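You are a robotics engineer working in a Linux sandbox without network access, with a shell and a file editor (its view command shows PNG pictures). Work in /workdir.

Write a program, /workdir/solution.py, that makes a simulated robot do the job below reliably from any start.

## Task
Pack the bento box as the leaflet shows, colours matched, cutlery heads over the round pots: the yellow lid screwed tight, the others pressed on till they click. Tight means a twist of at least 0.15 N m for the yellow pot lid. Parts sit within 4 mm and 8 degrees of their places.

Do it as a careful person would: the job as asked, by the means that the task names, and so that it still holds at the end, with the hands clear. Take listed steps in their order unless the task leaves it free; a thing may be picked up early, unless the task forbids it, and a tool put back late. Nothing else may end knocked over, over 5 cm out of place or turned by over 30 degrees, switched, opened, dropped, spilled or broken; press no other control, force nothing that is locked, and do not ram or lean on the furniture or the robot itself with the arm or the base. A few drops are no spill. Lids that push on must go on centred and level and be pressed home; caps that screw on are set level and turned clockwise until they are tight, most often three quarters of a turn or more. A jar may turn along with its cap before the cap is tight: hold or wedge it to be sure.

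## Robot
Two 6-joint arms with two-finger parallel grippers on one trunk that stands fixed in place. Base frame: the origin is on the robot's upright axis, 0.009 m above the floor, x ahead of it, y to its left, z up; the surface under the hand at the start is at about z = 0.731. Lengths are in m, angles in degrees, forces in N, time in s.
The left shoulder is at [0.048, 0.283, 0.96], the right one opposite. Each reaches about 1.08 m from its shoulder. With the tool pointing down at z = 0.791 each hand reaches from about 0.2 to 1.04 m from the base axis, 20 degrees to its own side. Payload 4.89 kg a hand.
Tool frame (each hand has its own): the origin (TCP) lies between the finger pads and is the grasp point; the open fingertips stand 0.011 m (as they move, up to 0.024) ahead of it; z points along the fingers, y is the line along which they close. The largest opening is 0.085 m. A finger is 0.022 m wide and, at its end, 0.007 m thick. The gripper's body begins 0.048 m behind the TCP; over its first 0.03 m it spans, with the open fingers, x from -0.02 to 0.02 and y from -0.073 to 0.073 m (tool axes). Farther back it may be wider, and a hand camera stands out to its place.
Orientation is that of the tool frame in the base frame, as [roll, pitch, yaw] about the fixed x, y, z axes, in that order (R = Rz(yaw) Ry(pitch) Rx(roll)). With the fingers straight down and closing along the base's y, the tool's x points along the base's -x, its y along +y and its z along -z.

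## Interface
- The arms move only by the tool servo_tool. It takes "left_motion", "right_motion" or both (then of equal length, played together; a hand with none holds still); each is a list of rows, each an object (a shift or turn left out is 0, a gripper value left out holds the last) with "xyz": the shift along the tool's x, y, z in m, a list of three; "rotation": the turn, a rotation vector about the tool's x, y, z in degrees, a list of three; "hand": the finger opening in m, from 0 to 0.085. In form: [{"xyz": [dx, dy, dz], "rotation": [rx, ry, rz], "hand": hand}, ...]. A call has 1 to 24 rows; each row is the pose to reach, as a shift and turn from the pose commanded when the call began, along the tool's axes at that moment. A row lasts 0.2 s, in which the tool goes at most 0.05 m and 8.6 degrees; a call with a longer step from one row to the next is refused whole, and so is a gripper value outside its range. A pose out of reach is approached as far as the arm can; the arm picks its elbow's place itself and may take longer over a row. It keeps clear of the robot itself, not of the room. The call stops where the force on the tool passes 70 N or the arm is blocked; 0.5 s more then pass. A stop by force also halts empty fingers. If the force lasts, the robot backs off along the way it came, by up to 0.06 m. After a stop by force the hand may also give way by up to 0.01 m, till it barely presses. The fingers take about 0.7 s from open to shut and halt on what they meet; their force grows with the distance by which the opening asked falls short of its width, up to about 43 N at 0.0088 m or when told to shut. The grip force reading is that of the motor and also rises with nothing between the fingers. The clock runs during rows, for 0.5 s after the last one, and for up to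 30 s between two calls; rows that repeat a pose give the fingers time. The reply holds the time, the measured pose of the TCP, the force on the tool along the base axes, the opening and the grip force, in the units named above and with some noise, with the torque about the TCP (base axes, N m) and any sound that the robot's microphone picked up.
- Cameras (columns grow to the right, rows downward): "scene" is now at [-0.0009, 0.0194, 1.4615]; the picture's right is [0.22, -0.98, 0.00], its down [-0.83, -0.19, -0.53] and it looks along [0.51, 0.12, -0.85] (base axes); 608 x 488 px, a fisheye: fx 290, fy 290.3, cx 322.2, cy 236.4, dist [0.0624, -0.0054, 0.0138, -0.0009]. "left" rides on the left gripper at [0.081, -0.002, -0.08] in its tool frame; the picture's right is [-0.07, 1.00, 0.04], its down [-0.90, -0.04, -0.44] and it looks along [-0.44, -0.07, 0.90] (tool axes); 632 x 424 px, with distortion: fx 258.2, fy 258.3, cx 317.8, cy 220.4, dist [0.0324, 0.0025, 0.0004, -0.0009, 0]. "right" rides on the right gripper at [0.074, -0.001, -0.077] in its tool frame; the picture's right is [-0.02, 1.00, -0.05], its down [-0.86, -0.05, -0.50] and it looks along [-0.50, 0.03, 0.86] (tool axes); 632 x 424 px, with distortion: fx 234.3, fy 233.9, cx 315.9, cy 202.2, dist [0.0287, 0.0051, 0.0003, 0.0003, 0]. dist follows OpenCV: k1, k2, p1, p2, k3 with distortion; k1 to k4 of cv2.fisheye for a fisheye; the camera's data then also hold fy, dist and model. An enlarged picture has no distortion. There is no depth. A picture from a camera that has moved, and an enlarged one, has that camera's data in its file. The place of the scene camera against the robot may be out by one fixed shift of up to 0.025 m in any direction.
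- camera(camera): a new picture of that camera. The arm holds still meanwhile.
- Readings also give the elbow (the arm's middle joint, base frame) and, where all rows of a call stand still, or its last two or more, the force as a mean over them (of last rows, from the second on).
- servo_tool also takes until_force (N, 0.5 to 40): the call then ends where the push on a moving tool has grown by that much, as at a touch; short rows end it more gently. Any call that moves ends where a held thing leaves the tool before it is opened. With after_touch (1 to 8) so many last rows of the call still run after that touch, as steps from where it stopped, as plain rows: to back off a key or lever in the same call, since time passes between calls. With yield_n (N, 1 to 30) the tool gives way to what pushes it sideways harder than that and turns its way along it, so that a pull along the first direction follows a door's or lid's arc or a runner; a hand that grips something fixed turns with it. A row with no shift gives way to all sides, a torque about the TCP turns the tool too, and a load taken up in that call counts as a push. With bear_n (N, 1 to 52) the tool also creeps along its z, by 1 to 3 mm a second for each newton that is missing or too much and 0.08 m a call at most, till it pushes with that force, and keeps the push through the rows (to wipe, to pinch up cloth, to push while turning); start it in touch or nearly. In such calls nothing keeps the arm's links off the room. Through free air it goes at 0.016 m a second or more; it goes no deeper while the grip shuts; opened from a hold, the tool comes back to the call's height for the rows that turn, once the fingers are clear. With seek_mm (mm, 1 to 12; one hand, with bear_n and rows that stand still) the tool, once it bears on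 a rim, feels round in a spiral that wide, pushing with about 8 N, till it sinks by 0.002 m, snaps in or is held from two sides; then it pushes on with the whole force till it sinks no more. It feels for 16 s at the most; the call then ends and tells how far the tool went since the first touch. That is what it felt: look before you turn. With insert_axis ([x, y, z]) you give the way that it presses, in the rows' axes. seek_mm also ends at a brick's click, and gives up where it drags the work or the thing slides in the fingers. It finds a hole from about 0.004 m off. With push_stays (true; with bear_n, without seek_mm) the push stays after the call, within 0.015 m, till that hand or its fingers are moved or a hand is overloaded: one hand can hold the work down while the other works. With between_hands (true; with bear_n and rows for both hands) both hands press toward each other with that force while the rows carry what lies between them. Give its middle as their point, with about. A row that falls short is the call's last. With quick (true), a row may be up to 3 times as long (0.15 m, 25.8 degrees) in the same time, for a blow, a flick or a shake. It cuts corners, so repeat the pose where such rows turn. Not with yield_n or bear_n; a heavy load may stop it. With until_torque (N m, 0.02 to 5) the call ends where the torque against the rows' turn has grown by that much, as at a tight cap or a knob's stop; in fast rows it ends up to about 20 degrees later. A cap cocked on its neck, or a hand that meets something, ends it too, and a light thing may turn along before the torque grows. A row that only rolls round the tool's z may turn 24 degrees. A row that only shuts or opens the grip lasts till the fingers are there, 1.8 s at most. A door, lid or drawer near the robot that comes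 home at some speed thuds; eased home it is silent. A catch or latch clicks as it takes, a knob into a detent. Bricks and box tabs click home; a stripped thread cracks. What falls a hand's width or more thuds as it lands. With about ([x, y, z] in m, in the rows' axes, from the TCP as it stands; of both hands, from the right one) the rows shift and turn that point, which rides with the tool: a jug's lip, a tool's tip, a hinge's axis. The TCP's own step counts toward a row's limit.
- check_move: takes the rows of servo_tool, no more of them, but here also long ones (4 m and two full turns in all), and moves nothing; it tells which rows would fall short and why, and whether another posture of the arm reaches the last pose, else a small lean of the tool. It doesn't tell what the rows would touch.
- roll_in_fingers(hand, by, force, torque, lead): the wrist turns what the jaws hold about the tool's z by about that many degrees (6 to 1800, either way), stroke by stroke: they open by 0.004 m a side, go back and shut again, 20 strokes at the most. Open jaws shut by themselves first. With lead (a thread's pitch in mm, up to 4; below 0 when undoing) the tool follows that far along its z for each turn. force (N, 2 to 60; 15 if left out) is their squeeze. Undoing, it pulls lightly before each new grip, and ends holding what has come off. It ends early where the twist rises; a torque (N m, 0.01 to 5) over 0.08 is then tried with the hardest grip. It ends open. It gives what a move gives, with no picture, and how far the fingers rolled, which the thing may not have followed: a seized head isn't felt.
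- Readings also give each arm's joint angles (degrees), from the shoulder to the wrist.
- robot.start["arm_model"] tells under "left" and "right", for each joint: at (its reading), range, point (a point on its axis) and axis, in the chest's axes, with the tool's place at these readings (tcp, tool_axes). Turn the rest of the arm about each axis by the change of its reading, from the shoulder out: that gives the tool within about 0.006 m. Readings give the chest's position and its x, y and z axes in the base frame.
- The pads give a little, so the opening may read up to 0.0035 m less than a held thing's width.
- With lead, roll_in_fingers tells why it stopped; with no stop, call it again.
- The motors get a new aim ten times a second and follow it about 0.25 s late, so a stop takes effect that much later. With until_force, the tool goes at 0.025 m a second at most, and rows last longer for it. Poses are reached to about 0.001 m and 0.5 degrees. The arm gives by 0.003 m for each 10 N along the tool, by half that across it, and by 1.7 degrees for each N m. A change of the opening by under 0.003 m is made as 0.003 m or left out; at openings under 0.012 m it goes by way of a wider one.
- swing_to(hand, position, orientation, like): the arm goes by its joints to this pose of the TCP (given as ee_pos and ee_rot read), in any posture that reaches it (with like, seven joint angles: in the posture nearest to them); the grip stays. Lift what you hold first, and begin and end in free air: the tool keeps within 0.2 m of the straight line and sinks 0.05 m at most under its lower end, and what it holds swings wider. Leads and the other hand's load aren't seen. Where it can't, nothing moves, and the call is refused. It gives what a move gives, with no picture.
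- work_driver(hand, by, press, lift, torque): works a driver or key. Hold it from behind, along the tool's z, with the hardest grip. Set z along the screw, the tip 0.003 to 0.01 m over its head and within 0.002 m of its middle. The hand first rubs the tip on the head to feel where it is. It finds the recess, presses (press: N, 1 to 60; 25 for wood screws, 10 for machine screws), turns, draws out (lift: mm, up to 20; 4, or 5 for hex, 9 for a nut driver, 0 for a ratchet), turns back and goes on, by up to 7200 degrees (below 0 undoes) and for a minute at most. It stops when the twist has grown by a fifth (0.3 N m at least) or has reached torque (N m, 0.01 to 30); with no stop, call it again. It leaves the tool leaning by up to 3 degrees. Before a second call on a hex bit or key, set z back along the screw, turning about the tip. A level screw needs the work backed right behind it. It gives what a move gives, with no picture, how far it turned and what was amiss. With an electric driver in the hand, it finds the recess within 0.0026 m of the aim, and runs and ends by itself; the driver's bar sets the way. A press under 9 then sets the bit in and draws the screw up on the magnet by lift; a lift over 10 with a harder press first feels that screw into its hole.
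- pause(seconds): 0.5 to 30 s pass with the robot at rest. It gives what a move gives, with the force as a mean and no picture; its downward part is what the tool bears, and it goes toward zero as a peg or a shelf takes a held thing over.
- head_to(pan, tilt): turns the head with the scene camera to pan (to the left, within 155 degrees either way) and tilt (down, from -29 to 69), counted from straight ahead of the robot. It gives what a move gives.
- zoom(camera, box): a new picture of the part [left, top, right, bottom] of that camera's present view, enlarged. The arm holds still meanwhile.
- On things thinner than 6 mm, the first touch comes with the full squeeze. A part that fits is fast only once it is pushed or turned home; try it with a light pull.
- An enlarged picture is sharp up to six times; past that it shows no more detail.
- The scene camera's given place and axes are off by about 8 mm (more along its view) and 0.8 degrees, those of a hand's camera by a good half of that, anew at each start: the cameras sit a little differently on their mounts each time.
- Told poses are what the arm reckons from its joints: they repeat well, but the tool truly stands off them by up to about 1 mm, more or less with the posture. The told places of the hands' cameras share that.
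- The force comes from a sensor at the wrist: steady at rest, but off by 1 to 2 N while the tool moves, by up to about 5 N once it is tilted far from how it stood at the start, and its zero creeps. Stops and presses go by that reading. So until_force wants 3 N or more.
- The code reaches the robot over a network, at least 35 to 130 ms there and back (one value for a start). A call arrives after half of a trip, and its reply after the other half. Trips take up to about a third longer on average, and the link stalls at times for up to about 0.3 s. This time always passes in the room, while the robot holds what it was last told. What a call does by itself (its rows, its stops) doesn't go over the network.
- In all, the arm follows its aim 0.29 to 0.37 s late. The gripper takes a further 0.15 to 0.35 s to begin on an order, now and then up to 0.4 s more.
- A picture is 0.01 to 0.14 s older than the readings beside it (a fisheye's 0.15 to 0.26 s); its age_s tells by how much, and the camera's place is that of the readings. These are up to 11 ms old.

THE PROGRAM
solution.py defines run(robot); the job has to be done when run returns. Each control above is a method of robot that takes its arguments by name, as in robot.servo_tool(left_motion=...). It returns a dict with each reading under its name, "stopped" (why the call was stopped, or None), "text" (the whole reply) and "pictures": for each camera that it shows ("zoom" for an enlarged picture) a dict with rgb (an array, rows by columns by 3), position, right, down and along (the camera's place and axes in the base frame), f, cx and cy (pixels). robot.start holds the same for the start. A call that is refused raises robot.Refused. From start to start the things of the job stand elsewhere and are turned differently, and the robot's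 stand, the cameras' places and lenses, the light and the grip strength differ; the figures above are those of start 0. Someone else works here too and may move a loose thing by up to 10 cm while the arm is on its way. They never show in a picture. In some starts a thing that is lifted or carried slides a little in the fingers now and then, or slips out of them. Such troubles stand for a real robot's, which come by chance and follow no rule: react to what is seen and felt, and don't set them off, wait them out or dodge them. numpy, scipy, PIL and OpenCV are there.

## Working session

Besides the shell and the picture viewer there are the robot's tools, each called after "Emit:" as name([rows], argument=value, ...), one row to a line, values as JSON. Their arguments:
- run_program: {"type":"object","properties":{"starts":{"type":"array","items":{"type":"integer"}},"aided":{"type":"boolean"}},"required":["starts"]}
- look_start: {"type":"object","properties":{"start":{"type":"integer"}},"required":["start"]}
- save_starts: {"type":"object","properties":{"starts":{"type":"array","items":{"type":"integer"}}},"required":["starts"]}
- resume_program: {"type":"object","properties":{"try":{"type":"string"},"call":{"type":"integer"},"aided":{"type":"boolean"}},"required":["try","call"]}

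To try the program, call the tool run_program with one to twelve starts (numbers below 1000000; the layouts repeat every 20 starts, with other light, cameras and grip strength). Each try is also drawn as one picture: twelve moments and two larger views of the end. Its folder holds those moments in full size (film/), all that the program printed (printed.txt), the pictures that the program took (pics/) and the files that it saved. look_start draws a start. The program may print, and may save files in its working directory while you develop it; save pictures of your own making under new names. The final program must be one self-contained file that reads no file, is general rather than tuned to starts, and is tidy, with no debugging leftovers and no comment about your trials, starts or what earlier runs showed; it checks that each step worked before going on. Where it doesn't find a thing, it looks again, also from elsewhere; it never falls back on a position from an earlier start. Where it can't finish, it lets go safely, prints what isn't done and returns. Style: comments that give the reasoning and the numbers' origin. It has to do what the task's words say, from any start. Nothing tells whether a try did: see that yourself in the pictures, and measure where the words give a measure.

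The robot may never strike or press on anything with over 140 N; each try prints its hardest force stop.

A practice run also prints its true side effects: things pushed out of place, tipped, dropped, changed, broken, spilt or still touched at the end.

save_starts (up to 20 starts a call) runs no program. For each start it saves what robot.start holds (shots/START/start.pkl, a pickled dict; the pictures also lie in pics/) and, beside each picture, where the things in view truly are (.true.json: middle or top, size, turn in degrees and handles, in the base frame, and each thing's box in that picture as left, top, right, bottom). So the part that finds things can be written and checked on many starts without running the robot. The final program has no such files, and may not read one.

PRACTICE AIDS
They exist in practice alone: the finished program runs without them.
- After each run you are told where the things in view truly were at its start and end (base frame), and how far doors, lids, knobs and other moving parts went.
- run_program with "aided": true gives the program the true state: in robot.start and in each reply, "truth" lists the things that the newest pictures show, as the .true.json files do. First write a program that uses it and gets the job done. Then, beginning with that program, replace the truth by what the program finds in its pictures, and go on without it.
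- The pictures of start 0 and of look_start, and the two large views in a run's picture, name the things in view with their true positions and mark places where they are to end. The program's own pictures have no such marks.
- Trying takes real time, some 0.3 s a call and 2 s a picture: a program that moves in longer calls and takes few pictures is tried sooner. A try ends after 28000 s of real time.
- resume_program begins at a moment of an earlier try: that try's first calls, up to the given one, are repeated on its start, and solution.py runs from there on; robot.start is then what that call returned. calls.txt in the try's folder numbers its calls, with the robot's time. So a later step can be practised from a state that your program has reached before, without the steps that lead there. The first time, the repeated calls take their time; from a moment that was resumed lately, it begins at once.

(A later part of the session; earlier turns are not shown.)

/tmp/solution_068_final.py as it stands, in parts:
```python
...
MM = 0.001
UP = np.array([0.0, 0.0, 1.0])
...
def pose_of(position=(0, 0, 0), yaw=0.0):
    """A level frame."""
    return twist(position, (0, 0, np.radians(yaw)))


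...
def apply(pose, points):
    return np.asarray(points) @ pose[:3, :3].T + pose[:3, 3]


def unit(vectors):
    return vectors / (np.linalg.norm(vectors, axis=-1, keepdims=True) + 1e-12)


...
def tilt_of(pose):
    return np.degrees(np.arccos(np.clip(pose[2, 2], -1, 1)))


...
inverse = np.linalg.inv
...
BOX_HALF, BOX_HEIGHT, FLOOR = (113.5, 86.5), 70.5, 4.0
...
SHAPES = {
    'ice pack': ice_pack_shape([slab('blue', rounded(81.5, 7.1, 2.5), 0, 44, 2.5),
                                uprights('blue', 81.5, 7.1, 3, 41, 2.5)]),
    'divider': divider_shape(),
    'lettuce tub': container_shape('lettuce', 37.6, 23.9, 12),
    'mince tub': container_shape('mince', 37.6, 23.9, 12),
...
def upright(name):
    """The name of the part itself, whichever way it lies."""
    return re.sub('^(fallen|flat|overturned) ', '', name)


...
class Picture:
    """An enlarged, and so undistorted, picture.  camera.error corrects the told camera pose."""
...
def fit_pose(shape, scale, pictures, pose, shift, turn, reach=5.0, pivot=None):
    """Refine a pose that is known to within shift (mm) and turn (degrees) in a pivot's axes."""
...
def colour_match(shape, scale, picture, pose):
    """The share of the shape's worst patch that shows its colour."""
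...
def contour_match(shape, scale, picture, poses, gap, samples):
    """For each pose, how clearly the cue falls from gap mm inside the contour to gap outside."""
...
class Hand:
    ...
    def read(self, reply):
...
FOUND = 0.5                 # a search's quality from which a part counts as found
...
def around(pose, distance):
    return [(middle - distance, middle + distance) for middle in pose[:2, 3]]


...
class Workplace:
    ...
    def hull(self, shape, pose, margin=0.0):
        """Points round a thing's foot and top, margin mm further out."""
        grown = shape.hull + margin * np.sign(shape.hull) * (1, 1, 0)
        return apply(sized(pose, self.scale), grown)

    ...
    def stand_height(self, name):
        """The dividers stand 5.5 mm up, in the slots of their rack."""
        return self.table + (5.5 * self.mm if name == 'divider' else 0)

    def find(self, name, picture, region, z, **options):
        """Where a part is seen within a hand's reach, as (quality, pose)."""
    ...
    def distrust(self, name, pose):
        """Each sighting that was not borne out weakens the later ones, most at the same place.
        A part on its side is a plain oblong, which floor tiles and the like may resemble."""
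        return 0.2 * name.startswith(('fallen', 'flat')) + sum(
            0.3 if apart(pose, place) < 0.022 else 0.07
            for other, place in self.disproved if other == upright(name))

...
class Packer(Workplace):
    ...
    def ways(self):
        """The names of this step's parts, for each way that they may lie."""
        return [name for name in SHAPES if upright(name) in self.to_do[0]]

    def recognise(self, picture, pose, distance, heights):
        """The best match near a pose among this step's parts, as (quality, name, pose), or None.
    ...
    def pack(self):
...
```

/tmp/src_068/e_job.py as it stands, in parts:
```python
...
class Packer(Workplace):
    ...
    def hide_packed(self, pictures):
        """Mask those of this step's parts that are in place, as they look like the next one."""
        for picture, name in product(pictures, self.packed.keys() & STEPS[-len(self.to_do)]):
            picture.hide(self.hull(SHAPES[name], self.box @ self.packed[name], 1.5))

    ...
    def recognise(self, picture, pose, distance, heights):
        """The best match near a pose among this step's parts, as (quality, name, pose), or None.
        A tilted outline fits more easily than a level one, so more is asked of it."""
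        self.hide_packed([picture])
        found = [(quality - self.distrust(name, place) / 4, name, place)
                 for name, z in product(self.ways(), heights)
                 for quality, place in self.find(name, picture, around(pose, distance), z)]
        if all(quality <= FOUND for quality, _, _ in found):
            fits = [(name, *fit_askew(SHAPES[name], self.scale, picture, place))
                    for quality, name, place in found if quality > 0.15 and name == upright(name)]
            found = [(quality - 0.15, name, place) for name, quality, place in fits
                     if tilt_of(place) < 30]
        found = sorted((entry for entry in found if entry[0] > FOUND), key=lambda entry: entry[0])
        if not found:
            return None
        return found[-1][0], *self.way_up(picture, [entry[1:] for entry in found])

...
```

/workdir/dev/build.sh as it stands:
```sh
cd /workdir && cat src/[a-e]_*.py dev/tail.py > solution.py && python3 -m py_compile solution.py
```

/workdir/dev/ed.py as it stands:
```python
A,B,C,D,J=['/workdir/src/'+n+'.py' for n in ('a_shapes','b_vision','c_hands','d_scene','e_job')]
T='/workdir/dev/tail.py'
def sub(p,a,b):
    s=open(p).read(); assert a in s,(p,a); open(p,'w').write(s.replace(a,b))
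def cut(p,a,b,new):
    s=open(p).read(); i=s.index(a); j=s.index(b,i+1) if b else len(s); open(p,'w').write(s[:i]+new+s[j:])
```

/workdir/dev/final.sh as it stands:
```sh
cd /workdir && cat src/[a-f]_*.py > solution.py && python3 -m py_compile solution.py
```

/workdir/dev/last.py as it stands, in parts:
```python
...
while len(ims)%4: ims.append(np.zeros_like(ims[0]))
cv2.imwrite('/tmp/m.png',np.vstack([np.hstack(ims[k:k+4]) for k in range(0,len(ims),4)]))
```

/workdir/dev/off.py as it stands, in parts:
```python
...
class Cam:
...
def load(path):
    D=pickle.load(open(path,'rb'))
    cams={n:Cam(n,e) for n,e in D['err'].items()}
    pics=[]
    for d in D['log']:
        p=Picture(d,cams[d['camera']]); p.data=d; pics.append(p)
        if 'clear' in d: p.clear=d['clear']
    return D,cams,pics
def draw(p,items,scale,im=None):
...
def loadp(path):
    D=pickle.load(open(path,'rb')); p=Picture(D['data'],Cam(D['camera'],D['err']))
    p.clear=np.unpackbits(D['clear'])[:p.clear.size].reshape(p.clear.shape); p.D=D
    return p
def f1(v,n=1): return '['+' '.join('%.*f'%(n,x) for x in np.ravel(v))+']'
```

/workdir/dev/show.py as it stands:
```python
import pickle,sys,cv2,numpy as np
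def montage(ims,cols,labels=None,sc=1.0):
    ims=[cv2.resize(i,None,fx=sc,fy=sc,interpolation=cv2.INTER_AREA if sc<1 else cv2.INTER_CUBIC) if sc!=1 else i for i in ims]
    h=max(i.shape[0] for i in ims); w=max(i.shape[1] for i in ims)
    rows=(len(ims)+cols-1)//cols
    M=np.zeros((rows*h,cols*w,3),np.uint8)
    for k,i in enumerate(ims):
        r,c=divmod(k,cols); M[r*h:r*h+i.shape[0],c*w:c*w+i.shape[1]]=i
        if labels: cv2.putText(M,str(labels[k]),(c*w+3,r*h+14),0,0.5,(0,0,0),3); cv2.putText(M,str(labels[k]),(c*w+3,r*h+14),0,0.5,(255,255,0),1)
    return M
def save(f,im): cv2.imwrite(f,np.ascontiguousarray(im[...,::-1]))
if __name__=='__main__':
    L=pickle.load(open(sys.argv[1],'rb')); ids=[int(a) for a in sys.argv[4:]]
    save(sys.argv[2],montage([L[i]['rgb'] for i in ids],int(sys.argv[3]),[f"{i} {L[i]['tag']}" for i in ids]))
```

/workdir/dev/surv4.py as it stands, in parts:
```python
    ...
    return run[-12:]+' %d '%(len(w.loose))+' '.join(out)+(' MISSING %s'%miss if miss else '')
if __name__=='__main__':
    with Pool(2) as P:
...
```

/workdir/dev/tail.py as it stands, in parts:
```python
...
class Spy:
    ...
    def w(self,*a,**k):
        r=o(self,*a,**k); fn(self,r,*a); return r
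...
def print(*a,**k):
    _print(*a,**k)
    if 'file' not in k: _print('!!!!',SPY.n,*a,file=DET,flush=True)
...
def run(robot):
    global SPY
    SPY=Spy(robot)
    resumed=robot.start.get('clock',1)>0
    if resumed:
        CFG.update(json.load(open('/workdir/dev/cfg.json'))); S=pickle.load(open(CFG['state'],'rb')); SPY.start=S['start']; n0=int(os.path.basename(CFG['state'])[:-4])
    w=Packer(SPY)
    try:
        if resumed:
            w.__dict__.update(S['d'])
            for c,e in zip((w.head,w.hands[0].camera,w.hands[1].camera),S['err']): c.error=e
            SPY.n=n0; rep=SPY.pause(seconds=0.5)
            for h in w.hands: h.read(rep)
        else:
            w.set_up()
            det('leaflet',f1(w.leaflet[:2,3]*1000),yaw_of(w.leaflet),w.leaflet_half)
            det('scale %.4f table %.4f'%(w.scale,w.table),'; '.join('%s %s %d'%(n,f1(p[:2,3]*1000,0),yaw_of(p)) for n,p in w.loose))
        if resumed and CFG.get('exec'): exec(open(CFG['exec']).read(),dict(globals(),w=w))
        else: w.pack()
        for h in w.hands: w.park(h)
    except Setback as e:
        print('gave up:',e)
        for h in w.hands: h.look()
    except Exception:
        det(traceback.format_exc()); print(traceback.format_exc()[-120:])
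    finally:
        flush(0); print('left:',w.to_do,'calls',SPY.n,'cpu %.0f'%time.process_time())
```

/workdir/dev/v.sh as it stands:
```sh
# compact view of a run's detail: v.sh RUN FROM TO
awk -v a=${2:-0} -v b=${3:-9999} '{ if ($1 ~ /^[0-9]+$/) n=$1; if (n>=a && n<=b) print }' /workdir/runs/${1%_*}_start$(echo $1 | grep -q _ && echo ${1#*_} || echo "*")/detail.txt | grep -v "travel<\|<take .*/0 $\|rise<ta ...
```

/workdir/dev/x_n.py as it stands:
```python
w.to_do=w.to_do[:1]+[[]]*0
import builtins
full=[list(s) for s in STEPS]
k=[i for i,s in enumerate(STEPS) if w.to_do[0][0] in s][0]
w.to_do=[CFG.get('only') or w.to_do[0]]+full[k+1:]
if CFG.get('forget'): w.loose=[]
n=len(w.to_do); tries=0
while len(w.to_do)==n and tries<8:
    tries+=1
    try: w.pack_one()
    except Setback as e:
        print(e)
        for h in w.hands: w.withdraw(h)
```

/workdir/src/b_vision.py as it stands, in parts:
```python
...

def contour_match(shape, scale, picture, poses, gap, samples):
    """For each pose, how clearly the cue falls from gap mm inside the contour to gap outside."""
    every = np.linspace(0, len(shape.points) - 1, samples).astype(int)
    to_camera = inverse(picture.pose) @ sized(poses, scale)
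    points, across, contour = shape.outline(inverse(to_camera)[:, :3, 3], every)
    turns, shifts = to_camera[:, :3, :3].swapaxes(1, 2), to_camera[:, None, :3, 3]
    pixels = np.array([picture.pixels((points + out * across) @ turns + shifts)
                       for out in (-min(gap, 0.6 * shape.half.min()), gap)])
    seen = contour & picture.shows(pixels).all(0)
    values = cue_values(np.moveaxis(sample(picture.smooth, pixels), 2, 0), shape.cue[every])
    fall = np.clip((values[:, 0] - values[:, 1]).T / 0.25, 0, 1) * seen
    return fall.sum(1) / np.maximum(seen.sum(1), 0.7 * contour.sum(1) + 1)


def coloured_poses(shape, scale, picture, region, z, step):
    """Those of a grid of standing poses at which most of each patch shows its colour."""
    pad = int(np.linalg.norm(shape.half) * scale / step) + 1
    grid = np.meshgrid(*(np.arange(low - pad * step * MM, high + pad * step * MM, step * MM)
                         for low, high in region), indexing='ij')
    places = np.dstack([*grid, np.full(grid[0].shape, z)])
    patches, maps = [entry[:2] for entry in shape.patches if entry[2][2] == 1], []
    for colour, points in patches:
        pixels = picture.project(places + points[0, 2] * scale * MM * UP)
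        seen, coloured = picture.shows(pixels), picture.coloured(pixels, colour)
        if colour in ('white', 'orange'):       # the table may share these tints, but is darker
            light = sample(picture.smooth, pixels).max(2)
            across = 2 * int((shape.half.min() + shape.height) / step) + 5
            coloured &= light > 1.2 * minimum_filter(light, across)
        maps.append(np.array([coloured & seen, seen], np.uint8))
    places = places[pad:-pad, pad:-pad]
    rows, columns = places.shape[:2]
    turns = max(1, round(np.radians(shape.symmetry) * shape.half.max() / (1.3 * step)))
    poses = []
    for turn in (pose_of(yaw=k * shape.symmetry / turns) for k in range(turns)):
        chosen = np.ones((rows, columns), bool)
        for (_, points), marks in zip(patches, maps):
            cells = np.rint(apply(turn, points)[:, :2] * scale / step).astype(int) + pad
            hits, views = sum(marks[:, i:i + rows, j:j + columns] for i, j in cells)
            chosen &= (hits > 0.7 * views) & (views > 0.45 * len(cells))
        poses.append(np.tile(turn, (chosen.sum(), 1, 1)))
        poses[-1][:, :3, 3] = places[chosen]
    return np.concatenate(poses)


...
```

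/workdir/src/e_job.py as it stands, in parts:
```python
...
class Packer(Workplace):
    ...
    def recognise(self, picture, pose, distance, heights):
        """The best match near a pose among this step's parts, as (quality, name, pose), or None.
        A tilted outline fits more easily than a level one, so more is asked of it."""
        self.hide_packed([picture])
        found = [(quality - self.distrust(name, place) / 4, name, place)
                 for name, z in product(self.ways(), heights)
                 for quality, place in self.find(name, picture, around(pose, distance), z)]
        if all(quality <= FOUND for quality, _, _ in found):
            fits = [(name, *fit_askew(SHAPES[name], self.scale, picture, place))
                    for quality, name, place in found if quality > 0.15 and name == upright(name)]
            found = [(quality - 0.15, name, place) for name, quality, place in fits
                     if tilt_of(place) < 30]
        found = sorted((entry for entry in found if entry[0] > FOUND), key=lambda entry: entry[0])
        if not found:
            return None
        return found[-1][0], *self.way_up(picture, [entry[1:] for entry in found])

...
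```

```bash
cd /workdir && cat dev/x_f.py; echo ------; cat dev/x_o.py | head -30; echo -----; cat dev/recog.py | head -40; cat runs/068_start199/pics/086_zoom.json | head -c 700
```

```text
hand,name,pose=w.take()
held=inverse(hand.pose)@pose
w.lift(hand,name,pose)
place=w.free_place(hand,'cutlery rest',pose,held)
tool=place@pivoted((0,0,0),(25,0,0))@inverse(held)
hand.travel(raised(tool,0.1),hand.position[2])
hand.feel(raised(tool,0.003))
hand.holding=None; hand.fingers(0.085); w.withdraw(hand)
w.loose=[]
state(w); det('==== state',SPY.n)
exec(open('/workdir/dev/x_n.py').read())
------
import copy
keep=[list(s) for s in w.to_do]
real=w.recognise
for nm in CFG['stage']:
    w.to_do=[[nm],keep[1]+[o for o in keep[0] if o!=nm]]+keep[2:]
    def fake(*a):
        r=real(*a)
        return r and (r[0],'overturned '+upright(r[1]),r[2])
    w.recognise=fake
    o=SHAPES['overturned '+nm]; f=copy.copy(SHAPES[nm]); f.stance=pivoted(f.height/2*UP,(180,0,0)); SHAPES['overturned '+nm]=f
    for k in range(3):
        try: w.pack_one()
        except Setback as e:
            print('staged',e)
            for h in w.hands: w.withdraw(h)
            if 'another' in str(e): break
    del w.recognise; SHAPES['overturned '+nm]=o
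w.to_do=keep
state(w); det('==== state',SPY.n)
if CFG.get('looks'):
    for nm in CFG['stage']:
        po=next(p for n,p in w.loose if n==nm); h=w.hand_for(po); w.make_ready(h)
        for turn in (0,180):
            for z in (0.125,0.04):
                t=po@tool_pose((-0.02,0,z),turn)
                if abs(h.wrist(t))<168: h.travel(t,w.clear_height,opening=0.085 if z>0.1 else 0.024); p=h.look(w.hull(SHAPES[nm],po,20)); print(nm,p.n,truly(nm,po[:3,3]))
else: exec(open('/workdir/dev/x_n.py').read())
-----
exec(open('/workdir/dev/off.py').read())
import re,os,types,multiprocessing as mp
def one(d):
    try:
        L=open(d+'/detail.txt').read(); st=sorted(int(f[:-4]) for f in os.listdir(d+'/state'))[0]
    except Exception: return []
    S=pickle.load(open(f'{d}/state/{st}.pkl','rb'))
    w=Packer(types.SimpleNamespace(start=S['start'])); w.__dict__.update(S['d']); w.packed={}; w.disproved=[]
    out=[]
    for m in re.finditer(r' (\d+) (?:search|fit|askew) .*\n== approach ([a-z ]+) \[(\S+) (\S+) (\S+)\] (\S+)',L):
        name=m[2]; po=pose_of([float(m[k])/1000 for k in (3,4,5)],float(m[6]))
        w.to_do=[s for i,s in enumerate(STEPS) if any(upright(name) in t for t in STEPS[:i+1])]
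        try: p=loadp(f'{d}/dbg/{int(m[1]):03d}.pkl')
        except Exception: continue
        r=w.recognise(p,po,0.016,[po[2,3]]); r=r and r[1:]
        out.append((d[5:],m[1],name,r and r[0],r and round(1000*apart(r[1],po),1)))
    return out
cv2.setNumThreads(1)
R=sum(mp.Pool(2).map(one,sorted(sum((glob.glob(f'runs/{a}_start*') for a in sys.argv[1:]),[])),1),[])
print(len(R))
for r in R:
    if r[2]!=r[3] or r[4]>1.5 or r[2]!=upright(r[2]): print(r)
{"position": [0.4585, 0.0007, 0.9721], "right": [0.4586, 0.8864, 0.0621], "down": [0.7952, -0.4406, 0.4165], "along": [0.3966, -0.1416, -0.907], "f": 395.0, "cx": 333.9, "cy": 275.4, "age_s": 0.036}
```

```bash
cd /workdir && python3 - <<'E'
exec(open('/workdir/dev/ed.py').read())
sub(T,"        else: w.pack()\n","        elif not os.path.exists('/workdir/dev/setup_only'): w.pack()\n")
E
touch dev/setup_only; sh dev/build.sh
```

```text
(no output)
```

Emit:
resume_program(try="068_start199", call=0)

```text
refused: call: 1 to 455 in that try
```

```bash
cd /workdir && rm dev/setup_only; sh dev/final.sh; ls runs | tail -2; ls runs/069_start199/state
```

```text
068_start211
068_start212ls: cannot access 'runs/069_start199/state': No such file or directory
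```

Emit:
save_starts(starts=[199])

```text
shots/199: start.pkl, pics/000_scene.true.json, pics/000_right.true.json, pics/000_left.true.json
```

```bash
cd /workdir && python3 - <<'E'
import pickle,numpy as np
s=pickle.load(open('shots/199/start.pkl','rb'))
pickle.dump(dict(d={},start=s,err=[np.eye(4)]*3),open('/tmp/1.pkl','wb'))
E
mkdir -p dev/st199; mv /tmp/1.pkl dev/st199/1.pkl; printf 'for h in w.hands: h.aim=h.pose\nw.set_up()\n' > dev/x_setup.py; echo '{"state":"/workdir/dev/st199/1.pkl","exec":"/workdir/dev/x_setup.py"}' > dev/cfg.json; sh dev/build.sh
```

```text
(no output)
```

Emit:
resume_program(try="068_start199", call=1)

```text
start 199: the program ran to its end; ended at 110 s after 52 calls; force stops 0; side effects: none; picture: runs/070_start199/film.png
truly, at the start (base frame, m): bento box middle [0.533, -0.032, 0.774], turned -116.0 degrees; ice pack middle [0.37, -0.041, 0.76], turned 7.0 degrees; divider middle [0.601, -0.225, 0.765], turned 105.0 degrees; divider middle [0.641, -0.227, 0.765], turned 105.0 degrees; lettuce tub middle [0.671, -0.099, 0.757], turned -119.0 degrees; mince tub middle [0.384, -0.485, 0.757], turned 168.0 degrees; salsa pot middle [0.43, -0.588, 0.757], turned 99.0 degrees; dressing pot middle [0.833, -0.335, 0.757], turned -148.0 degrees; travel fork middle [0.351, 0.167, 0.742], turned -57.0 degrees; travel spoon middle [0.328, 0.404, 0.742], turned 95.0 degrees; cutlery rest middle [0.408, 0.275, 0.745], turned -85.0 degrees; green tub lid middle [0.444, -0.356, 0.743], turned -140.0 degrees; brown tub lid middle [0.389, -0.223, 0.743], turned 94.0 degrees; red pot lid middle [0.67, -0.335, 0.743], turned -152.0 degrees; yellow pot lid middle [0.665, -0.444, 0.743], turned -54.0 degrees; bento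 lid middle [0.62, 0.329, 0.756], turned 111.0 degrees
truly, at the end (base frame, m): bento box middle [0.533, -0.032, 0.774], turned -116.0 degrees; ice pack middle [0.37, -0.041, 0.76], turned 7.0 degrees; divider middle [0.601, -0.225, 0.765], turned 105.0 degrees; divider middle [0.641, -0.227, 0.765], turned 105.0 degrees; lettuce tub middle [0.671, -0.099, 0.757], turned -119.0 degrees; mince tub middle [0.384, -0.485, 0.757], turned 168.0 degrees; salsa pot middle [0.43, -0.588, 0.757], turned 99.0 degrees; dressing pot middle [0.833, -0.335, 0.757], turned -148.0 degrees; travel fork middle [0.351, 0.167, 0.742], turned -57.0 degrees; travel spoon middle [0.328, 0.404, 0.742], turned 95.0 degrees; cutlery rest middle [0.408, 0.275, 0.745], turned -85.0 degrees; green tub lid middle [0.444, -0.356, 0.743], turned -140.0 degrees; brown tub lid middle [0.389, -0.223, 0.743], turned 94.0 degrees; red pot lid middle [0.67, -0.335, 0.743], turned -152.0 degrees; yellow pot lid middle [0.665, -0.444, 0.743], turned -54.0 degrees; bento lid middle [0.62, 0.329, 0.756], turned 111.0 degrees
left: [['ice pack'], ['divider', 'divider'], ['lettuce tub', 'mince tub', 'salsa pot', 'dressing pot'], ['green lid', 'brown lid', 'red lid', 'yellow lid'], ['cutlery rest'], ['spoon', 'fork'], ['box lid']] calls 53 cpu 41
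```

```bash
cd /workdir && ls runs/070_start199/state && cat > dev/ask.py <<'E'
exec(open('/workdir/dev/off.py').read())
import json,types,os
def fit_askew(shape, scale, picture, pose):
    random = np.random.default_rng(0)
    middle = pose_of(shape.height / 2 * scale * MM * UP)
    poses = (pose @ middle)[None]
    sight = unit(poses[0, :3, 3] - picture.pose[:3, 3])
    for spread in (16, 10, 6, 4, 2):     # mm across the view, twice that along it, and degrees
        poses = random.choice(poses, 2000)
        shift, depth, turn = (random.normal(0, spread, (len(poses), k)) for k in (3, 1, 3))
        poses[:, :3, 3] += (shift / 2 + 1.5 * depth * sight) * MM
        poses[:, :3, :3] = Rotation.from_rotvec(turn, degrees=True).as_matrix() @ poses[:, :3, :3]
        scores = contour_match(shape, scale, picture, poses @ inverse(middle), 0.6 * spread, 70)
        poses = poses[np.argsort(-scores)[:20]]
    pose, support = max((fit_pose(shape, scale, [picture], guess @ inverse(middle), (8, 8, 8),
                                  (8, 8, 8 if shape.symmetry else 0), 3.0) for guess in poses[:3]),
                        key=lambda entry: entry[1])
    return support * colour_match(shape, scale, picture, pose), pose
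def rawp(d,n,S):
    f=f'{d}/pics/{n:03d}_zoom'; data=json.load(open(f+'.json')); data['rgb']=cv2.imread(f+'.png')[...,::-1].copy()
    return Picture(data,Cam('right',S['err'][2]))
if __name__=='__main__':
    S=pickle.load(open(glob.glob('runs/070_start199/state/*.pkl')[0],'rb'))
    w=Packer(types.SimpleNamespace(start=S['start'])); w.__dict__.update(S['d'])
    ims=[]
    for n in (86,87,90,91,101,103):
        p=rawp('runs/068_start199',n,S); t=time.time(); best=[]
        for name,z in product(w.ways(),w.table+np.array((FLOOR,34,56))*w.mm):
            for q,po in w.find(name,p,around(w.box,0.1),z)[:2]:
                q2,p2=fit_askew(SHAPES[name],w.scale,p,po)
                best.append((q2,name,p2,q))
        best.sort(key=lambda e:-e[0])
        print(n,'%.1fs'%(time.time()-t),' | '.join('%s %.2f>%.2f %s t%.0f'%(nm[:3],q,q2,f1(1000*apply(p2,(0,0,SHAPES[nm].height/2*w.mm)),0),tilt_of(p2)) for q2,nm,p2,q in best[:7]))
        ims.append(draw(p,[(SHAPES[best[0][1]],best[0][2])],w.scale))
    cv2.imwrite('/tmp/m.png',np.vstack([np.hstack([cv2.resize(i,(474,318)) for i in ims[k:k+3]]) for k in (0,3)])[...,::-1])
E
python3 dev/ask.py
```

```text
53.pkl
86 3.5s fal 0.38>0.99 [537 -5 786] t23 | fal 0.37>0.88 [536 -5 788] t22 | fal 0.48>0.88 [536 -5 788] t22 | fal 0.48>0.88 [536 -5 788] t22 | fal 0.48>0.52 [501 13 803] t32 | fal 0.48>0.49 [489 18 808] t23 | ice 0.35>0.48 [536 -15 822] t22
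87 3.6s fal 0.49>0.62 [477 25 813] t22 | ice 0.44>0.58 [504 6 814] t43 | ice 0.40>0.56 [502 6 821] t38 | fal 0.34>0.51 [500 13 803] t23 | fal 0.44>0.51 [483 22 810] t33 | fal 0.34>0.51 [498 14 803] t23 | fal 0.41>0.50 [493 17 806] t31
90 3.6s fal 0.31>0.83 [537 -5 786] t22 | fal 0.29>0.83 [537 -5 786] t22 | fal 0.29>0.83 [537 -5 786] t22 | fal 0.28>0.83 [537 -5 786] t22 | fal 0.27>0.54 [510 1 785] t38 | fal 0.28>0.52 [513 -0 785] t48 | ice 0.30>0.51 [527 2 790] t28
91 3.9s fal 0.37>0.83 [537 -5 785] t22 | fal 0.37>0.83 [537 -5 785] t22 | fal 0.29>0.83 [537 -5 785] t22 | fal 0.28>0.83 [537 -5 785] t22 | fal 0.11>0.83 [537 -5 785] t22 | fal 0.09>0.83 [537 -5 785] t22 | ice 0.25>0.47 [576 36 856] t37
101 3.3s fal 0.49>0.98 [537 -5 786] t22 | fal 0.48>0.98 [537 -5 786] t22 | fal 0.36>0.98 [537 -5 785] t22 | fal 0.32>0.98 [537 -5 786] t22 | fal 0.22>0.98 [537 -5 786] t22 | fal 0.21>0.98 [537 -5 786] t22 | ice 0.25>0.47 [487 1 847] t26
103 2.8s fal 0.31>0.97 [537 -5 786] t23 | fal 0.30>0.97 [537 -5 786] t23 | fal 0.20>0.97 [537 -5 786] t23 | fal 0.19>0.97 [537 -5 786] t23 | ice 0.22>0.00 [521 3 789] t27 | ice 0.21>0.00 [521 3 789] t27 | ice 0.24>0.00 [522 3 788] t27
```

View /tmp/m.png

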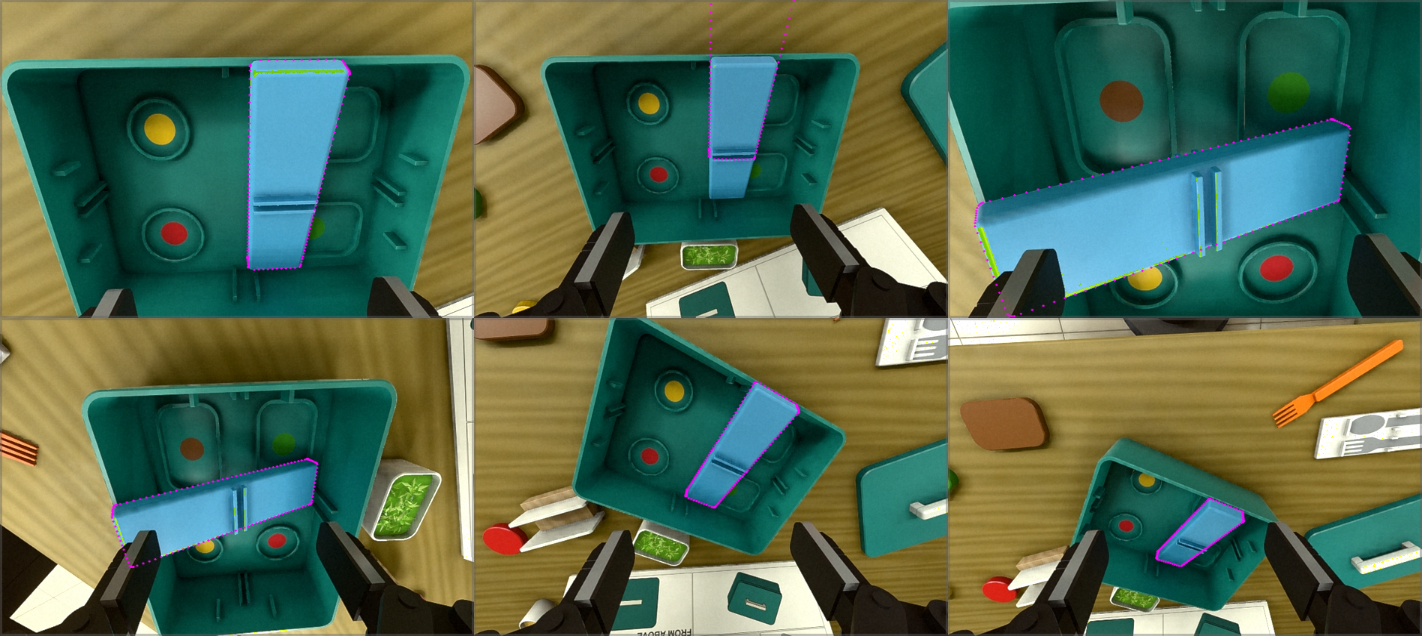

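```bash
cd /workdir && cat > /tmp/e2.py <<'E'
exec(open('/workdir/dev/ed.py').read())
cut(B,'def fit_askew(','def contour_match(','')
sub(B,'def coloured_poses(','''def fit_askew(shape, scale, picture, pose):
    """(quality, pose) of a part that is seen about where it would stand at pose, but may rest or
    lean on something.  Poses are scattered round the best ones so far, ever more closely."""
    random = np.random.default_rng(0)
    middle = pose_of(shape.height / 2 * scale * MM * UP)
    poses = (pose @ middle)[None]
    view = unit(poses[0, :3, 3] - picture.pose[:3, 3])
    for spread in (16, 10, 6, 4, 2):    # in degrees and mm; the depth is the least certain
        poses = random.choice(poses, 2000)
        shift, depth, turn = (random.normal(0, spread, (len(poses), k)) for k in (3, 1, 3))
        poses[:, :3, 3] += (shift / 2 + 1.5 * depth * view) * MM
        poses[:, :3, :3] = Rotation.from_rotvec(turn, degrees=True).as_matrix() @ poses[:, :3, :3]
        scores = contour_match(shape, scale, picture, poses @ inverse(middle), 0.6 * spread, 70)
        poses = poses[np.argsort(-scores)[:20]]
    fits = [fit_pose(shape, scale, [picture], guess, (8, 8, 8), (8, 8, 8 if shape.symmetry else 0),
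                     3.0) for guess in (pose, *poses[:3] @ inverse(middle))]
    pose, support = max(fits, key=lambda entry: entry[1])
    return support * colour_match(shape, scale, picture, pose), pose


def coloured_poses(''')
sub(J,'''                    for quality, name, place in found if quality > 0.15 and name == upright(name)]
            found = [(quality - 0.15, name, place) for name, quality, place in fits
                     if tilt_of(place) < 30]''','''                    for quality, name, place in found if quality > 0.15]
            found = [(quality - 0.15 - tilt_of(place) / 300, name, place)
                     for name, quality, place in fits if tilt_of(place) < 40
                     and self.hull(SHAPES[name], place)[:, 2].min() > self.table - 8 * MM]''')
E
python3 /tmp/e2.py; cat > dev/fp.py <<'E'
# recognise() on hand pictures where the level search fails: old against new
import sys
exec(open('/workdir/dev/off.py').read().replace('/workdir/src',sys.argv[1]))
import re,os,types,multiprocessing as mp
TN={'spoon':'travel spoon','fork':'travel fork','green lid':'green tub lid','brown lid':'brown tub lid','red lid':'red pot lid','yellow lid':'yellow pot lid','box lid':'bento lid'}
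def one(d):
    try:
        L=open(d+'/detail.txt').read(); sts=sorted(int(f[:-4]) for f in os.listdir(d+'/state'))
    except Exception: return []
    out=[]
    ns=[int(m[1])+k for m in re.finditer(r'^(\d+) [lr] \S*travel<(?:approach|sweep|look_about)',L,re.M) for k in (1,2)]
    for n in sorted(set(ns)):
        if not os.path.exists(f'{d}/dbg/{n:03d}.pkl') or n<=sts[0]: continue
        qs=[float(m[1]) for m in re.finditer(r' %d search [a-z ]+ \[(\S+?)[ \]]'%n,L)]
        if qs and max(qs)>0.55: continue
        S=pickle.load(open(f'{d}/state/{max(s for s in sts if s<n)}.pkl','rb'))
        w=Packer(types.SimpleNamespace(start=S['start'])); w.__dict__.update(S['d']); w.disproved=[]
        p=loadp(f'{d}/dbg/{n:03d}.pkl')
        if p.camera.name=='scene' or not w.to_do: continue
        c=p.pose[:3,3]+p.pose[:3,2]*(w.table-p.pose[2,3])/p.pose[2,2]
        t=time.process_time(); r=w.recognise(p,pose_of(c),0.13,[w.stand_height(w.to_do[0][0])]); t=time.process_time()-t
        out.append((d[5:],n,t,r,w.scale,w.table))
    return out
cv2.setNumThreads(1)
R=sum(mp.Pool(2).map(one,sorted(sum((glob.glob(f'runs/{a}_start*') for a in sys.argv[3:]),[])),1),[])
pickle.dump(R,open(sys.argv[2],'wb')); print(len(R),'mean t %.1f max %.1f'%(np.mean([r[2] for r in R]),max(r[2] for r in R)),sum(r[3] is not None for r in R))
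E
export OMP_NUM_THREADS=1 OPENBLAS_NUM_THREADS=1; nproc; (time python3 dev/fp.py /workdir/src /tmp/new.pkl 048 049 061 064) 2>&1 | tail -5
```

```text
1
132 mean t 0.7 max 4.2 34

real	1m3.473s
user	1m35.817s
sys	0m3.740s
```

```bash
cd /workdir && export OMP_NUM_THREADS=1 OPENBLAS_NUM_THREADS=1; python3 dev/fp.py /tmp/src_068 /tmp/old.pkl 048 049 061 064; cat > dev/fpc.py <<'E'
exec(open('/workdir/dev/off.py').read())
N,O=(pickle.load(open(f'/tmp/{k}.pkl','rb')) for k in ('new','old'))
def s(r,t): return '-' if r is None else '%s %.2f %s t%.0f'%(r[1],r[0],f1(1000*(r[2][:3,3]-(0,0,t)),0),tilt_of(r[2]))
for a,b in zip(N,O):
    if s(a[3],0)!=s(b[3],0): print(a[0][:3]+a[0][9:],a[1],'new',s(a[3],a[5]),'| old',s(b[3],a[5]))
E
python3 dev/fpc.py
```

```text
132 mean t 0.3 max 2.1 22
049158 904 new overturned green lid 0.70 [500 148 44] t12 | old -
049158 905 new overturned green lid 0.65 [499 147 42] t2 | old -
049158 954 new overturned green lid 0.60 [498 147 42] t4 | old -
061168 271 new fallen salsa pot 0.51 [291 -358 21] t4 | old -
061168 291 new fallen salsa pot 0.52 [491 207 31] t13 | old -
061168 330 new fallen salsa pot 0.52 [491 205 31] t10 | old -
061168 331 new fallen salsa pot 0.52 [491 206 30] t12 | old -
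061168 354 new fallen salsa pot 0.53 [501 323 27] t22 | old -
061169 583 new box lid 0.75 [652 -121 60] t0 | old -
061169 649 new box lid 0.75 [652 -121 59] t0 | old -
061169 745 new box lid 0.75 [651 -121 59] t0 | old -
061169 841 new box lid 0.75 [650 -120 59] t0 | old -
064189 416 new green lid 0.81 [696 -77 30] t0 | old green lid 0.80 [697 -78 29] t0
064189 418 new green lid 0.82 [695 -77 32] t5 | old green lid 0.72 [695 -78 29] t2
064189 478 new green lid 0.78 [696 -77 30] t1 | old green lid 0.80 [698 -78 28] t1
064189 480 new green lid 0.82 [695 -77 32] t5 | old green lid 0.76 [695 -78 29] t2
064189 529 new green lid 0.81 [696 -78 30] t0 | old green lid 0.80 [698 -78 28] t0
064189 531 new green lid 0.81 [695 -77 32] t5 | old green lid 0.83 [695 -78 30] t4
064189 601 new green lid 0.80 [696 -77 31] t0 | old green lid 0.80 [698 -78 28] t1
064189 603 new green lid 0.81 [695 -77 33] t5 | old green lid 0.73 [695 -78 29] t1
064189 652 new green lid 0.81 [696 -77 30] t0 | old green lid 0.81 [698 -78 28] t0
064189 654 new green lid 0.79 [695 -77 32] t5 | old green lid 0.75 [695 -78 28] t1
064189 717 new green lid 0.80 [696 -77 30] t0 | old green lid 0.80 [698 -78 28] t0
064189 719 new green lid 0.82 [695 -77 33] t5 | old green lid 0.77 [695 -78 27] t3
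```

```bash
cd /workdir && cat > /tmp/e3.py <<'E'
exec(open('/workdir/dev/ed.py').read())
cut(J,'        self.hide_packed([picture])\n        found = [(quality - self.distrust','        found = sorted((entry','''        def rated(name, quality, place):
            return quality - self.distrust(name, place) / 4 - tilt_of(place) / 300, name, place

        self.hide_packed([picture])
        found = [rated(name, *match) for name, z in product(self.ways(), heights)
                 for match in self.find(name, picture, around(pose, distance), z)]
        if all(quality <= FOUND for quality, _, _ in found):
            fits = [(name, *fit_askew(SHAPES[name], self.scale, picture, place))
                    for quality, name, place in found if quality > 0.15]
            found = [rated(name, quality - 0.15, place) for name, quality, place in fits
                     if self.hull(SHAPES[name], place)[:, 2].min() > self.table - 8 * MM
                     and tilt_of(place) < 40]
''')
E
python3 /tmp/e3.py; grep -n "def recognise" -A24 src/e_job.py; sh dev/build.sh; echo '{"state":"/workdir/runs/070_start199/state/53.pkl","exec":"/workdir/dev/x_n.py"}' > dev/cfg.json
```

```text
165:    def recognise(self, picture, pose, distance, heights):
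166-        """The best match near a pose among this step's parts, as (quality, name, pose), or None.
167-        A tilted outline fits more easily than a level one, so more is asked of it."""
168-        def rated(name, quality, place):
169-            return quality - self.distrust(name, place) / 4 - tilt_of(place) / 300, name, place
170-
171-        self.hide_packed([picture])
172-        found = [rated(name, *match) for name, z in product(self.ways(), heights)
173-                 for match in self.find(name, picture, around(pose, distance), z)]
174-        if all(quality <= FOUND for quality, _, _ in found):
175-            fits = [(name, *fit_askew(SHAPES[name], self.scale, picture, place))
176-                    for quality, name, place in found if quality > 0.15]
177-            found = [rated(name, quality - 0.15, place) for name, quality, place in fits
178-                     if self.hull(SHAPES[name], place)[:, 2].min() > self.table - 8 * MM
179-                     and tilt_of(place) < 40]
180-        found = sorted((entry for entry in found if entry[0] > FOUND), key=lambda entry: entry[0])
181-        if not found:
182-            return None
183-        return found[-1][0], *self.way_up(picture, [entry[1:] for entry in found])
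184-
185-    def way_up(self, picture, matches):
186-        """The last and best of the matches (name, pose), unless a tell-tale edge says otherwise."""
187-        name, pose = matches[-1]
188-        for way in TELLTALES.keys() & {upright(name), f'overturned {upright(name)}'}:
189-            place = dict(matches).get(way, pose)
```

Emit:
resume_program(try="068_start199", call=67)

```text
start 199: the program ran to its end; ended at 456 s after 145 calls; force stops 0; side effects: none; picture: runs/071_start199/film.png
truly, at the start (base frame, m): bento box middle [0.533, -0.032, 0.774], turned -116.0 degrees; ice pack middle [0.37, -0.041, 0.76], turned 7.0 degrees; divider middle [0.601, -0.225, 0.765], turned 105.0 degrees; divider middle [0.641, -0.227, 0.765], turned 105.0 degrees; lettuce tub middle [0.671, -0.099, 0.757], turned -119.0 degrees; mince tub middle [0.384, -0.485, 0.757], turned 168.0 degrees; salsa pot middle [0.43, -0.588, 0.757], turned 99.0 degrees; dressing pot middle [0.833, -0.335, 0.757], turned -148.0 degrees; travel fork middle [0.351, 0.167, 0.742], turned -57.0 degrees; travel spoon middle [0.328, 0.404, 0.742], turned 95.0 degrees; cutlery rest middle [0.408, 0.275, 0.745], turned -85.0 degrees; green tub lid middle [0.444, -0.356, 0.743], turned -140.0 degrees; brown tub lid middle [0.389, -0.223, 0.743], turned 94.0 degrees; red pot lid middle [0.67, -0.335, 0.743], turned -152.0 degrees; yellow pot lid middle [0.665, -0.444, 0.743], turned -54.0 degrees; bento lid middle [0.62, 0.329, 0.756], turned 111.0 degrees
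truly, at the end (base frame, m): bento box middle [0.532, -0.031, 0.774], turned -116.0 degrees; ice pack middle [0.533, -0.031, 0.764], turned -116.0 degrees; divider middle [0.601, -0.225, 0.765], turned 105.0 degrees; divider middle [0.641, -0.227, 0.765], turned 105.0 degrees; lettuce tub middle [0.671, -0.099, 0.757], turned -119.0 degrees; mince tub middle [0.384, -0.485, 0.757], turned 168.0 degrees; salsa pot middle [0.43, -0.588, 0.757], turned 99.0 degrees; dressing pot middle [0.833, -0.335, 0.757], turned -148.0 degrees; travel fork middle [0.351, 0.167, 0.742], turned -57.0 degrees; travel spoon middle [0.328, 0.404, 0.742], turned 95.0 degrees; cutlery rest middle [0.408, 0.275, 0.745], turned -85.0 degrees; green tub lid middle [0.444, -0.356, 0.743], turned -140.0 degrees; brown tub lid middle [0.389, -0.223, 0.743], turned 94.0 degrees; red pot lid middle [0.67, -0.335, 0.743], turned -152.0 degrees; yellow pot lid middle [0.665, -0.444, 0.743], turned -54.0 degrees; bento lid middle [0.62, 0.33, 0.756], turned 111.0 degrees
the ice pack is not where it was seen
the fallen ice pack slipped in the fingers
the fallen ice pack slipped in the fingers
the fallen ice pack has to be set down for another grasp
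the ice pack slipped in the fingers
left: [['divider', 'divider'], ['lettuce tub', 'mince tub', 'salsa pot', 'dressing pot'], ['green lid', 'brown lid', 'red lid', 'yellow lid'], ['cutlery rest'], ['spoon', 'fork'], ['box lid']] calls 198 cpu 66
```

```bash
cd /workdir && W=150 sh dev/v.sh 071_199 | grep -v " search \| askew " | head -70
```

```text
!!!! 57 the ice pack is not where it was seen
== approach fallen ice pack [532.8 -3.9 775.0] 63.6 merit 8.4 room 8.6
 102 fit take fallen ice pack 0.98 d [0.6 -0.2 0.0] [-0.0 -0.0 0.4] at [533.3 -3.5 774.9] 64.0
 99 fit take fallen ice pack 0.94 d [-0.6 0.2 0.2] [0.0 -0.0 -0.3] at [532.9 -4.0 775.1] 63.6
104 r fingers<grips<take 2 p [544.1 -22.7 817.8] [154.1 26.3 -128.6] F [0.4 -0.4 -0.1] T [-0.03 -0.09 0.09] w 11.5/33 
105 r move<rise<lift 5 p [544.0 -22.8 838.2] [154.1 26.4 -128.6] F [0.3 -0.4 -0.7] T [0.07 -0.03 0.11] w 0.0/25 stopped in row 5 (right hand): the hel
106 r fingers<grips<set_aside<bring_in 2 p [544.0 -22.8 838.1] [154.1 26.3 -128.7] F [0.3 -0.5 -0.6] T [0.07 -0.03 0.11] w 0.0/25 
107 r fingers<let_go<set_aside<bring_in 2 p [544.0 -22.8 838.1] [154.1 26.4 -128.7] F [0.2 -0.4 -0.6] T [0.06 -0.03 0.11] w 14.1/0 
108 r move<withdraw<let_go 5 p [545.0 -31.0 850.0] [154.1 26.3 -128.7] F [0.3 -0.2 -0.5] T [0.03 -0.01 0.10] w 14.1/0 
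109 r move<rise<withdraw 2 p [545.1 -31.3 859.9] [154.1 26.3 -128.7] F [0.5 -0.4 -0.8] T [0.07 0.02 0.10] w 14.1/0 
!!!! 109 the fallen ice pack slipped in the fingers
110 r move<withdraw 5 p [546.4 -40.6 872.6] [154.1 26.4 -128.6] F [0.2 -0.3 -0.2] T [-0.01 -0.04 0.11] w 14.1/0 
111 r move<rise<withdraw 2 p [546.3 -40.6 882.1] [154.1 26.3 -128.7] F [0.3 -0.3 -0.7] T [0.04 -0.01 0.10] w 14.1/0 
== approach fallen ice pack [534.7 -12.4 767.1] 62.0 merit 7.7 room 13.9
 121 fit take fallen ice pack 0.97 d [-0.5 0.6 0.0] [-0.0 0.0 0.3] at [534.0 -12.5 767.3] 62.3
 118 fit take fallen ice pack 0.93 d [0.6 -0.5 0.2] [-0.0 -0.0 -0.3] at [534.8 -12.3 767.4] 62.1
123 r fingers<grips<take 2 p [551.5 -13.3 812.7] [-159.1 20.8 69.6] F [1.9 -0.1 0.5] T [0.06 0.16 -0.06] w 11.5/33 
124 r move<rise<lift 5 p [551.4 -13.8 832.5] [-159.1 20.8 69.7] F [1.3 -0.1 -1.0] T [0.06 0.16 -0.07] w 11.5/32 
125 r move<lift<bring_in 7 p [551.9 -14.0 905.4] [-158.8 20.7 69.7] F [1.3 -0.5 -0.1] T [0.08 0.19 -0.08] w 0.0/26 stopped in row 6 (right hand): the 
126 r fingers<grips<set_aside<bring_in 2 p [551.9 -14.0 905.2] [-158.7 20.8 69.8] F [1.4 -0.1 0.1] T [0.04 0.18 -0.07] w 0.0/26 
127 r fingers<let_go<set_aside<bring_in 2 p [551.9 -14.0 905.3] [-158.7 20.8 69.8] F [1.6 -0.1 -0.1] T [0.02 0.21 -0.07] w 14.1/0 
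!!!! 127 the fallen ice pack slipped in the fingers
== approach fallen ice pack [536.4 5.0 775.4] 59.8 merit 8.4 room 8.7
 137 fit take fallen ice pack 0.74 d [-0.5 0.4 0.0] [-0.0 -0.0 0.3] at [535.8 4.7 775.5] 60.1
 134 fit take fallen ice pack 0.95 d [0.9 -0.4 -0.5] [-0.0 0.0 -0.2] at [536.4 5.4 774.9] 59.9
139 l fingers<grips<take 2 p [546.2 -14.3 819.0] [154.5 25.0 -131.3] F [0.4 -2.1 -0.6] T [0.30 0.08 0.03] w 11.5/33 
140 l move<rise<lift 5 p [546.0 -13.9 838.8] [154.5 25.0 -131.3] F [-0.9 -2.1 -1.5] T [0.26 -0.10 -0.10] w 11.5/33 
141 l move<lift<bring_in 7 p [545.7 -14.1 904.9] [154.3 25.3 -131.4] F [0.0 -2.3 -1.9] T [0.30 0.01 -0.02] w 11.5/33 
== free [640.0 140.0 737.4] 7
142 l fingers<grips<set_aside<bring_in 2 p [545.7 -14.2 904.8] [154.3 25.3 -131.4] F [-0.3 -2.2 -1.9] T [0.28 -0.04 -0.05] w 11.5/33 
144 l move<put_down<set_aside 2 p [635.7 174.3 854.7] [-179.7 -60.3 -83.3] F [-3.2 0.5 0.0] T [0.17 -0.23 0.38] w 11.5/33 
145 l feel<lower 18 p [636.1 174.1 784.3] [-179.6 -60.3 -83.3] F [-3.0 0.1 0.0] T [0.22 -0.22 0.35] w 11.5/32 
146 l feel<set_down<lower 11 p [636.0 173.9 774.5] [-179.6 -60.1 -83.3] F [-3.4 -0.5 1.6] T [0.39 -0.25 0.42] w 11.5/33 stopped in row 9 (
== lower fallen ice pack True off [1.7 -0.2 -0.4] [-0.0 -0.2 0.3]
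147 l relax<let_go<set_aside<bring_in 3 p [635.0 174.0 775.5] [-179.7 -60.3 -83.2] F [-2.8 0.2 0.6] T [0.29 -0.18 0.30] w 11.5/33 
148 l fingers<let_go<set_aside<bring_in 2 p [635.0 174.0 775.5] [-179.7 -60.3 -83.2] F [-2.8 0.8 1.8] T [0.22 -0.20 0.32] w 14.8/0 
149 l move<withdraw<let_go 5 p [634.2 187.1 782.0] [-179.7 -60.3 -83.2] F [-2.6 -0.1 0.5] T [0.13 -0.22 0.31] w 14.8/0 
150 l move<rise<withdraw 6 p [634.0 187.3 853.8] [-179.6 -60.3 -83.3] F [-2.6 0.6 0.8] T [0.11 -0.21 0.29] w 14.8/0 
!!!! 150 the fallen ice pack has to be set down for another grasp
151 l move<withdraw 5 p [632.4 200.1 861.3] [-179.7 -60.3 -83.2] F [-3.2 0.2 1.4] T [0.20 -0.27 0.38] w 14.8/0 
152 l move<rise<withdraw 2 p [632.5 200.2 871.1] [-179.7 -60.3 -83.2] F [-3.3 0.5 0.3] T [0.07 -0.29 0.38] w 14.8/0 
== approach ice pack [639.7 140.8 737.4] 7.2 merit 8.6 room 24.8
 160 fit take ice pack 0.85 d [-0.1 0.2 0.0] [0.0 0.0 0.0] at [639.6 141.0 737.4] 7.3
 157 fit take ice pack 0.85 d [0.0 -0.1 0.2] [0.0 0.0 -0.0] at [639.7 140.9 737.6] 7.2
162 l fingers<grips<take 2 p [639.6 140.8 785.9] [-179.9 0.0 -172.7] F [-0.3 -0.1 -0.7] T [0.00 -0.12 0.01] w 24.1/32 
163 l move<rise<lift 5 p [639.5 140.8 806.2] [-179.9 -0.1 -172.7] F [0.3 -0.6 -2.0] T [0.07 0.04 0.00] w 11.5/0 stopped in row 5 (left hand): the held
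164 l fingers<grips<set_aside<bring_in 2 p [639.5 140.8 806.1] [-179.9 -0.1 -172.7] F [0.0 -0.6 -1.6] T [0.08 0.00 -0.01] w 11.5/0 
165 l fingers<let_go<set_aside<bring_in 2 p [639.5 140.8 806.1] [-179.9 -0.1 -172.7] F [0.2 -0.6 -1.4] T [0.09 0.03 0.00] w 26.6/0 
166 l move<withdraw<let_go 5 p [639.8 140.8 821.2] [-179.9 -0.1 -172.7] F [-0.8 -0.7 -1.5] T [0.11 -0.12 -0.01] w 26.6/0 
167 l move<rise<withdraw 4 p [639.7 140.9 853.7] [-179.9 -0.1 -172.7] F [-0.7 -0.4 -1.0] T [0.06 -0.12 0.00] w 26.6/0 
!!!! 167 the ice pack slipped in the fingers
168 l move<withdraw 5 p [639.6 140.9 868.3] [-179.9 -0.1 -172.7] F [-0.5 -0.5 -1.0] T [0.07 -0.07 -0.01] w 26.6/0 
169 l move<rise<withdraw 2 p [639.6 141.0 878.9] [-179.9 -0.1 -172.7] F [-0.5 -0.3 -1.2] T [0.03 -0.07 -0.01] w 26.6/0 
== approach ice pack [639.7 140.3 737.4] 7.3 merit 8.6 room 24.2
 176 fit take ice pack 0.85 d [0.2 0.0 0.0] [0.0 0.0 0.1] at [639.9 140.4 737.4] 7.4
 173 fit take ice pack 0.85 d [-0.1 -0.0 0.2] [0.0 0.0 -0.0] at [639.8 140.3 737.6] 7.3
178 l fingers<grips<take 2 p [639.3 140.5 785.7] [-179.9 0.0 -172.7] F [-0.1 0.0 0.7] T [-0.01 0.14 0.01] w 24.1/33 
179 l move<rise<lift 5 p [639.7 140.1 805.7] [-179.9 0.0 -172.7] F [-0.1 -0.4 -1.8] T [0.05 -0.01 0.01] w 24.1/32 
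180 l move<lift<bring_in 8 p [640.3 140.6 882.9] [-179.9 0.0 -172.7] F [-0.2 -0.5 -2.1] T [0.07 -0.04 -0.01] w 24.1/33 
 182 fit find_box box 1.00 d [0.6 -0.9 0.1] [0.0 0.0 0.1] at [532.1 -31.4 737.6] -116.3
 183 fit held ice pack 0.78 d [-0.7 -0.0 -0.0] [-0.0 0.0 0.0] at [533.3 -31.6 834.5] -26.5
 183 fit held ice pack 0.83 d [-0.4 -0.0 -3.6] [-0.0 0.0 0.0] at [533.6 -31.7 831.0] -26.5
 183 fit held ice pack 0.82 d [-0.4 -0.0 1.8] [-0.0 0.0 0.0] at [533.6 -31.7 831.4] -26.5
 183 fit held ice pack 0.82 d [-0.4 -0.1 6.9] [-0.0 0.0 0.0] at [533.5 -31.7 831.5] -26.5
 183 fit held ice pack 0.61 d [-0.4 -0.2 9.5] [-0.0 0.0 -0.0] at [533.5 -31.8 829.0] -26.5
 183 fit held ice pack 0.80 d [-0.8 -0.1 2.0] [-0.0 0.8 -0.0] at [533.2 -31.6 832.5] -26.5
 183 fit held ice pack 0.79 d [-6.8 -0.2 2.2] [-0.0 0.8 -0.0] at [533.2 -31.6 832.7] -26.5
 183 fit held ice pack 0.68 d [2.0 -0.0 3.8] [-0.0 -0.1 0.0] at [530.3 -30.1 834.3] -26.5
== held ice pack seen [0.4 -0.0 3.6] tilt 0.1
184 l move<set_in<bring_in 2 p [532.3 -31.7 886.6] [179.9 0.1 153.5] F [0.5 0.1 -2.0] T [-0.04 0.05 0.00] w 24.1/32 
```

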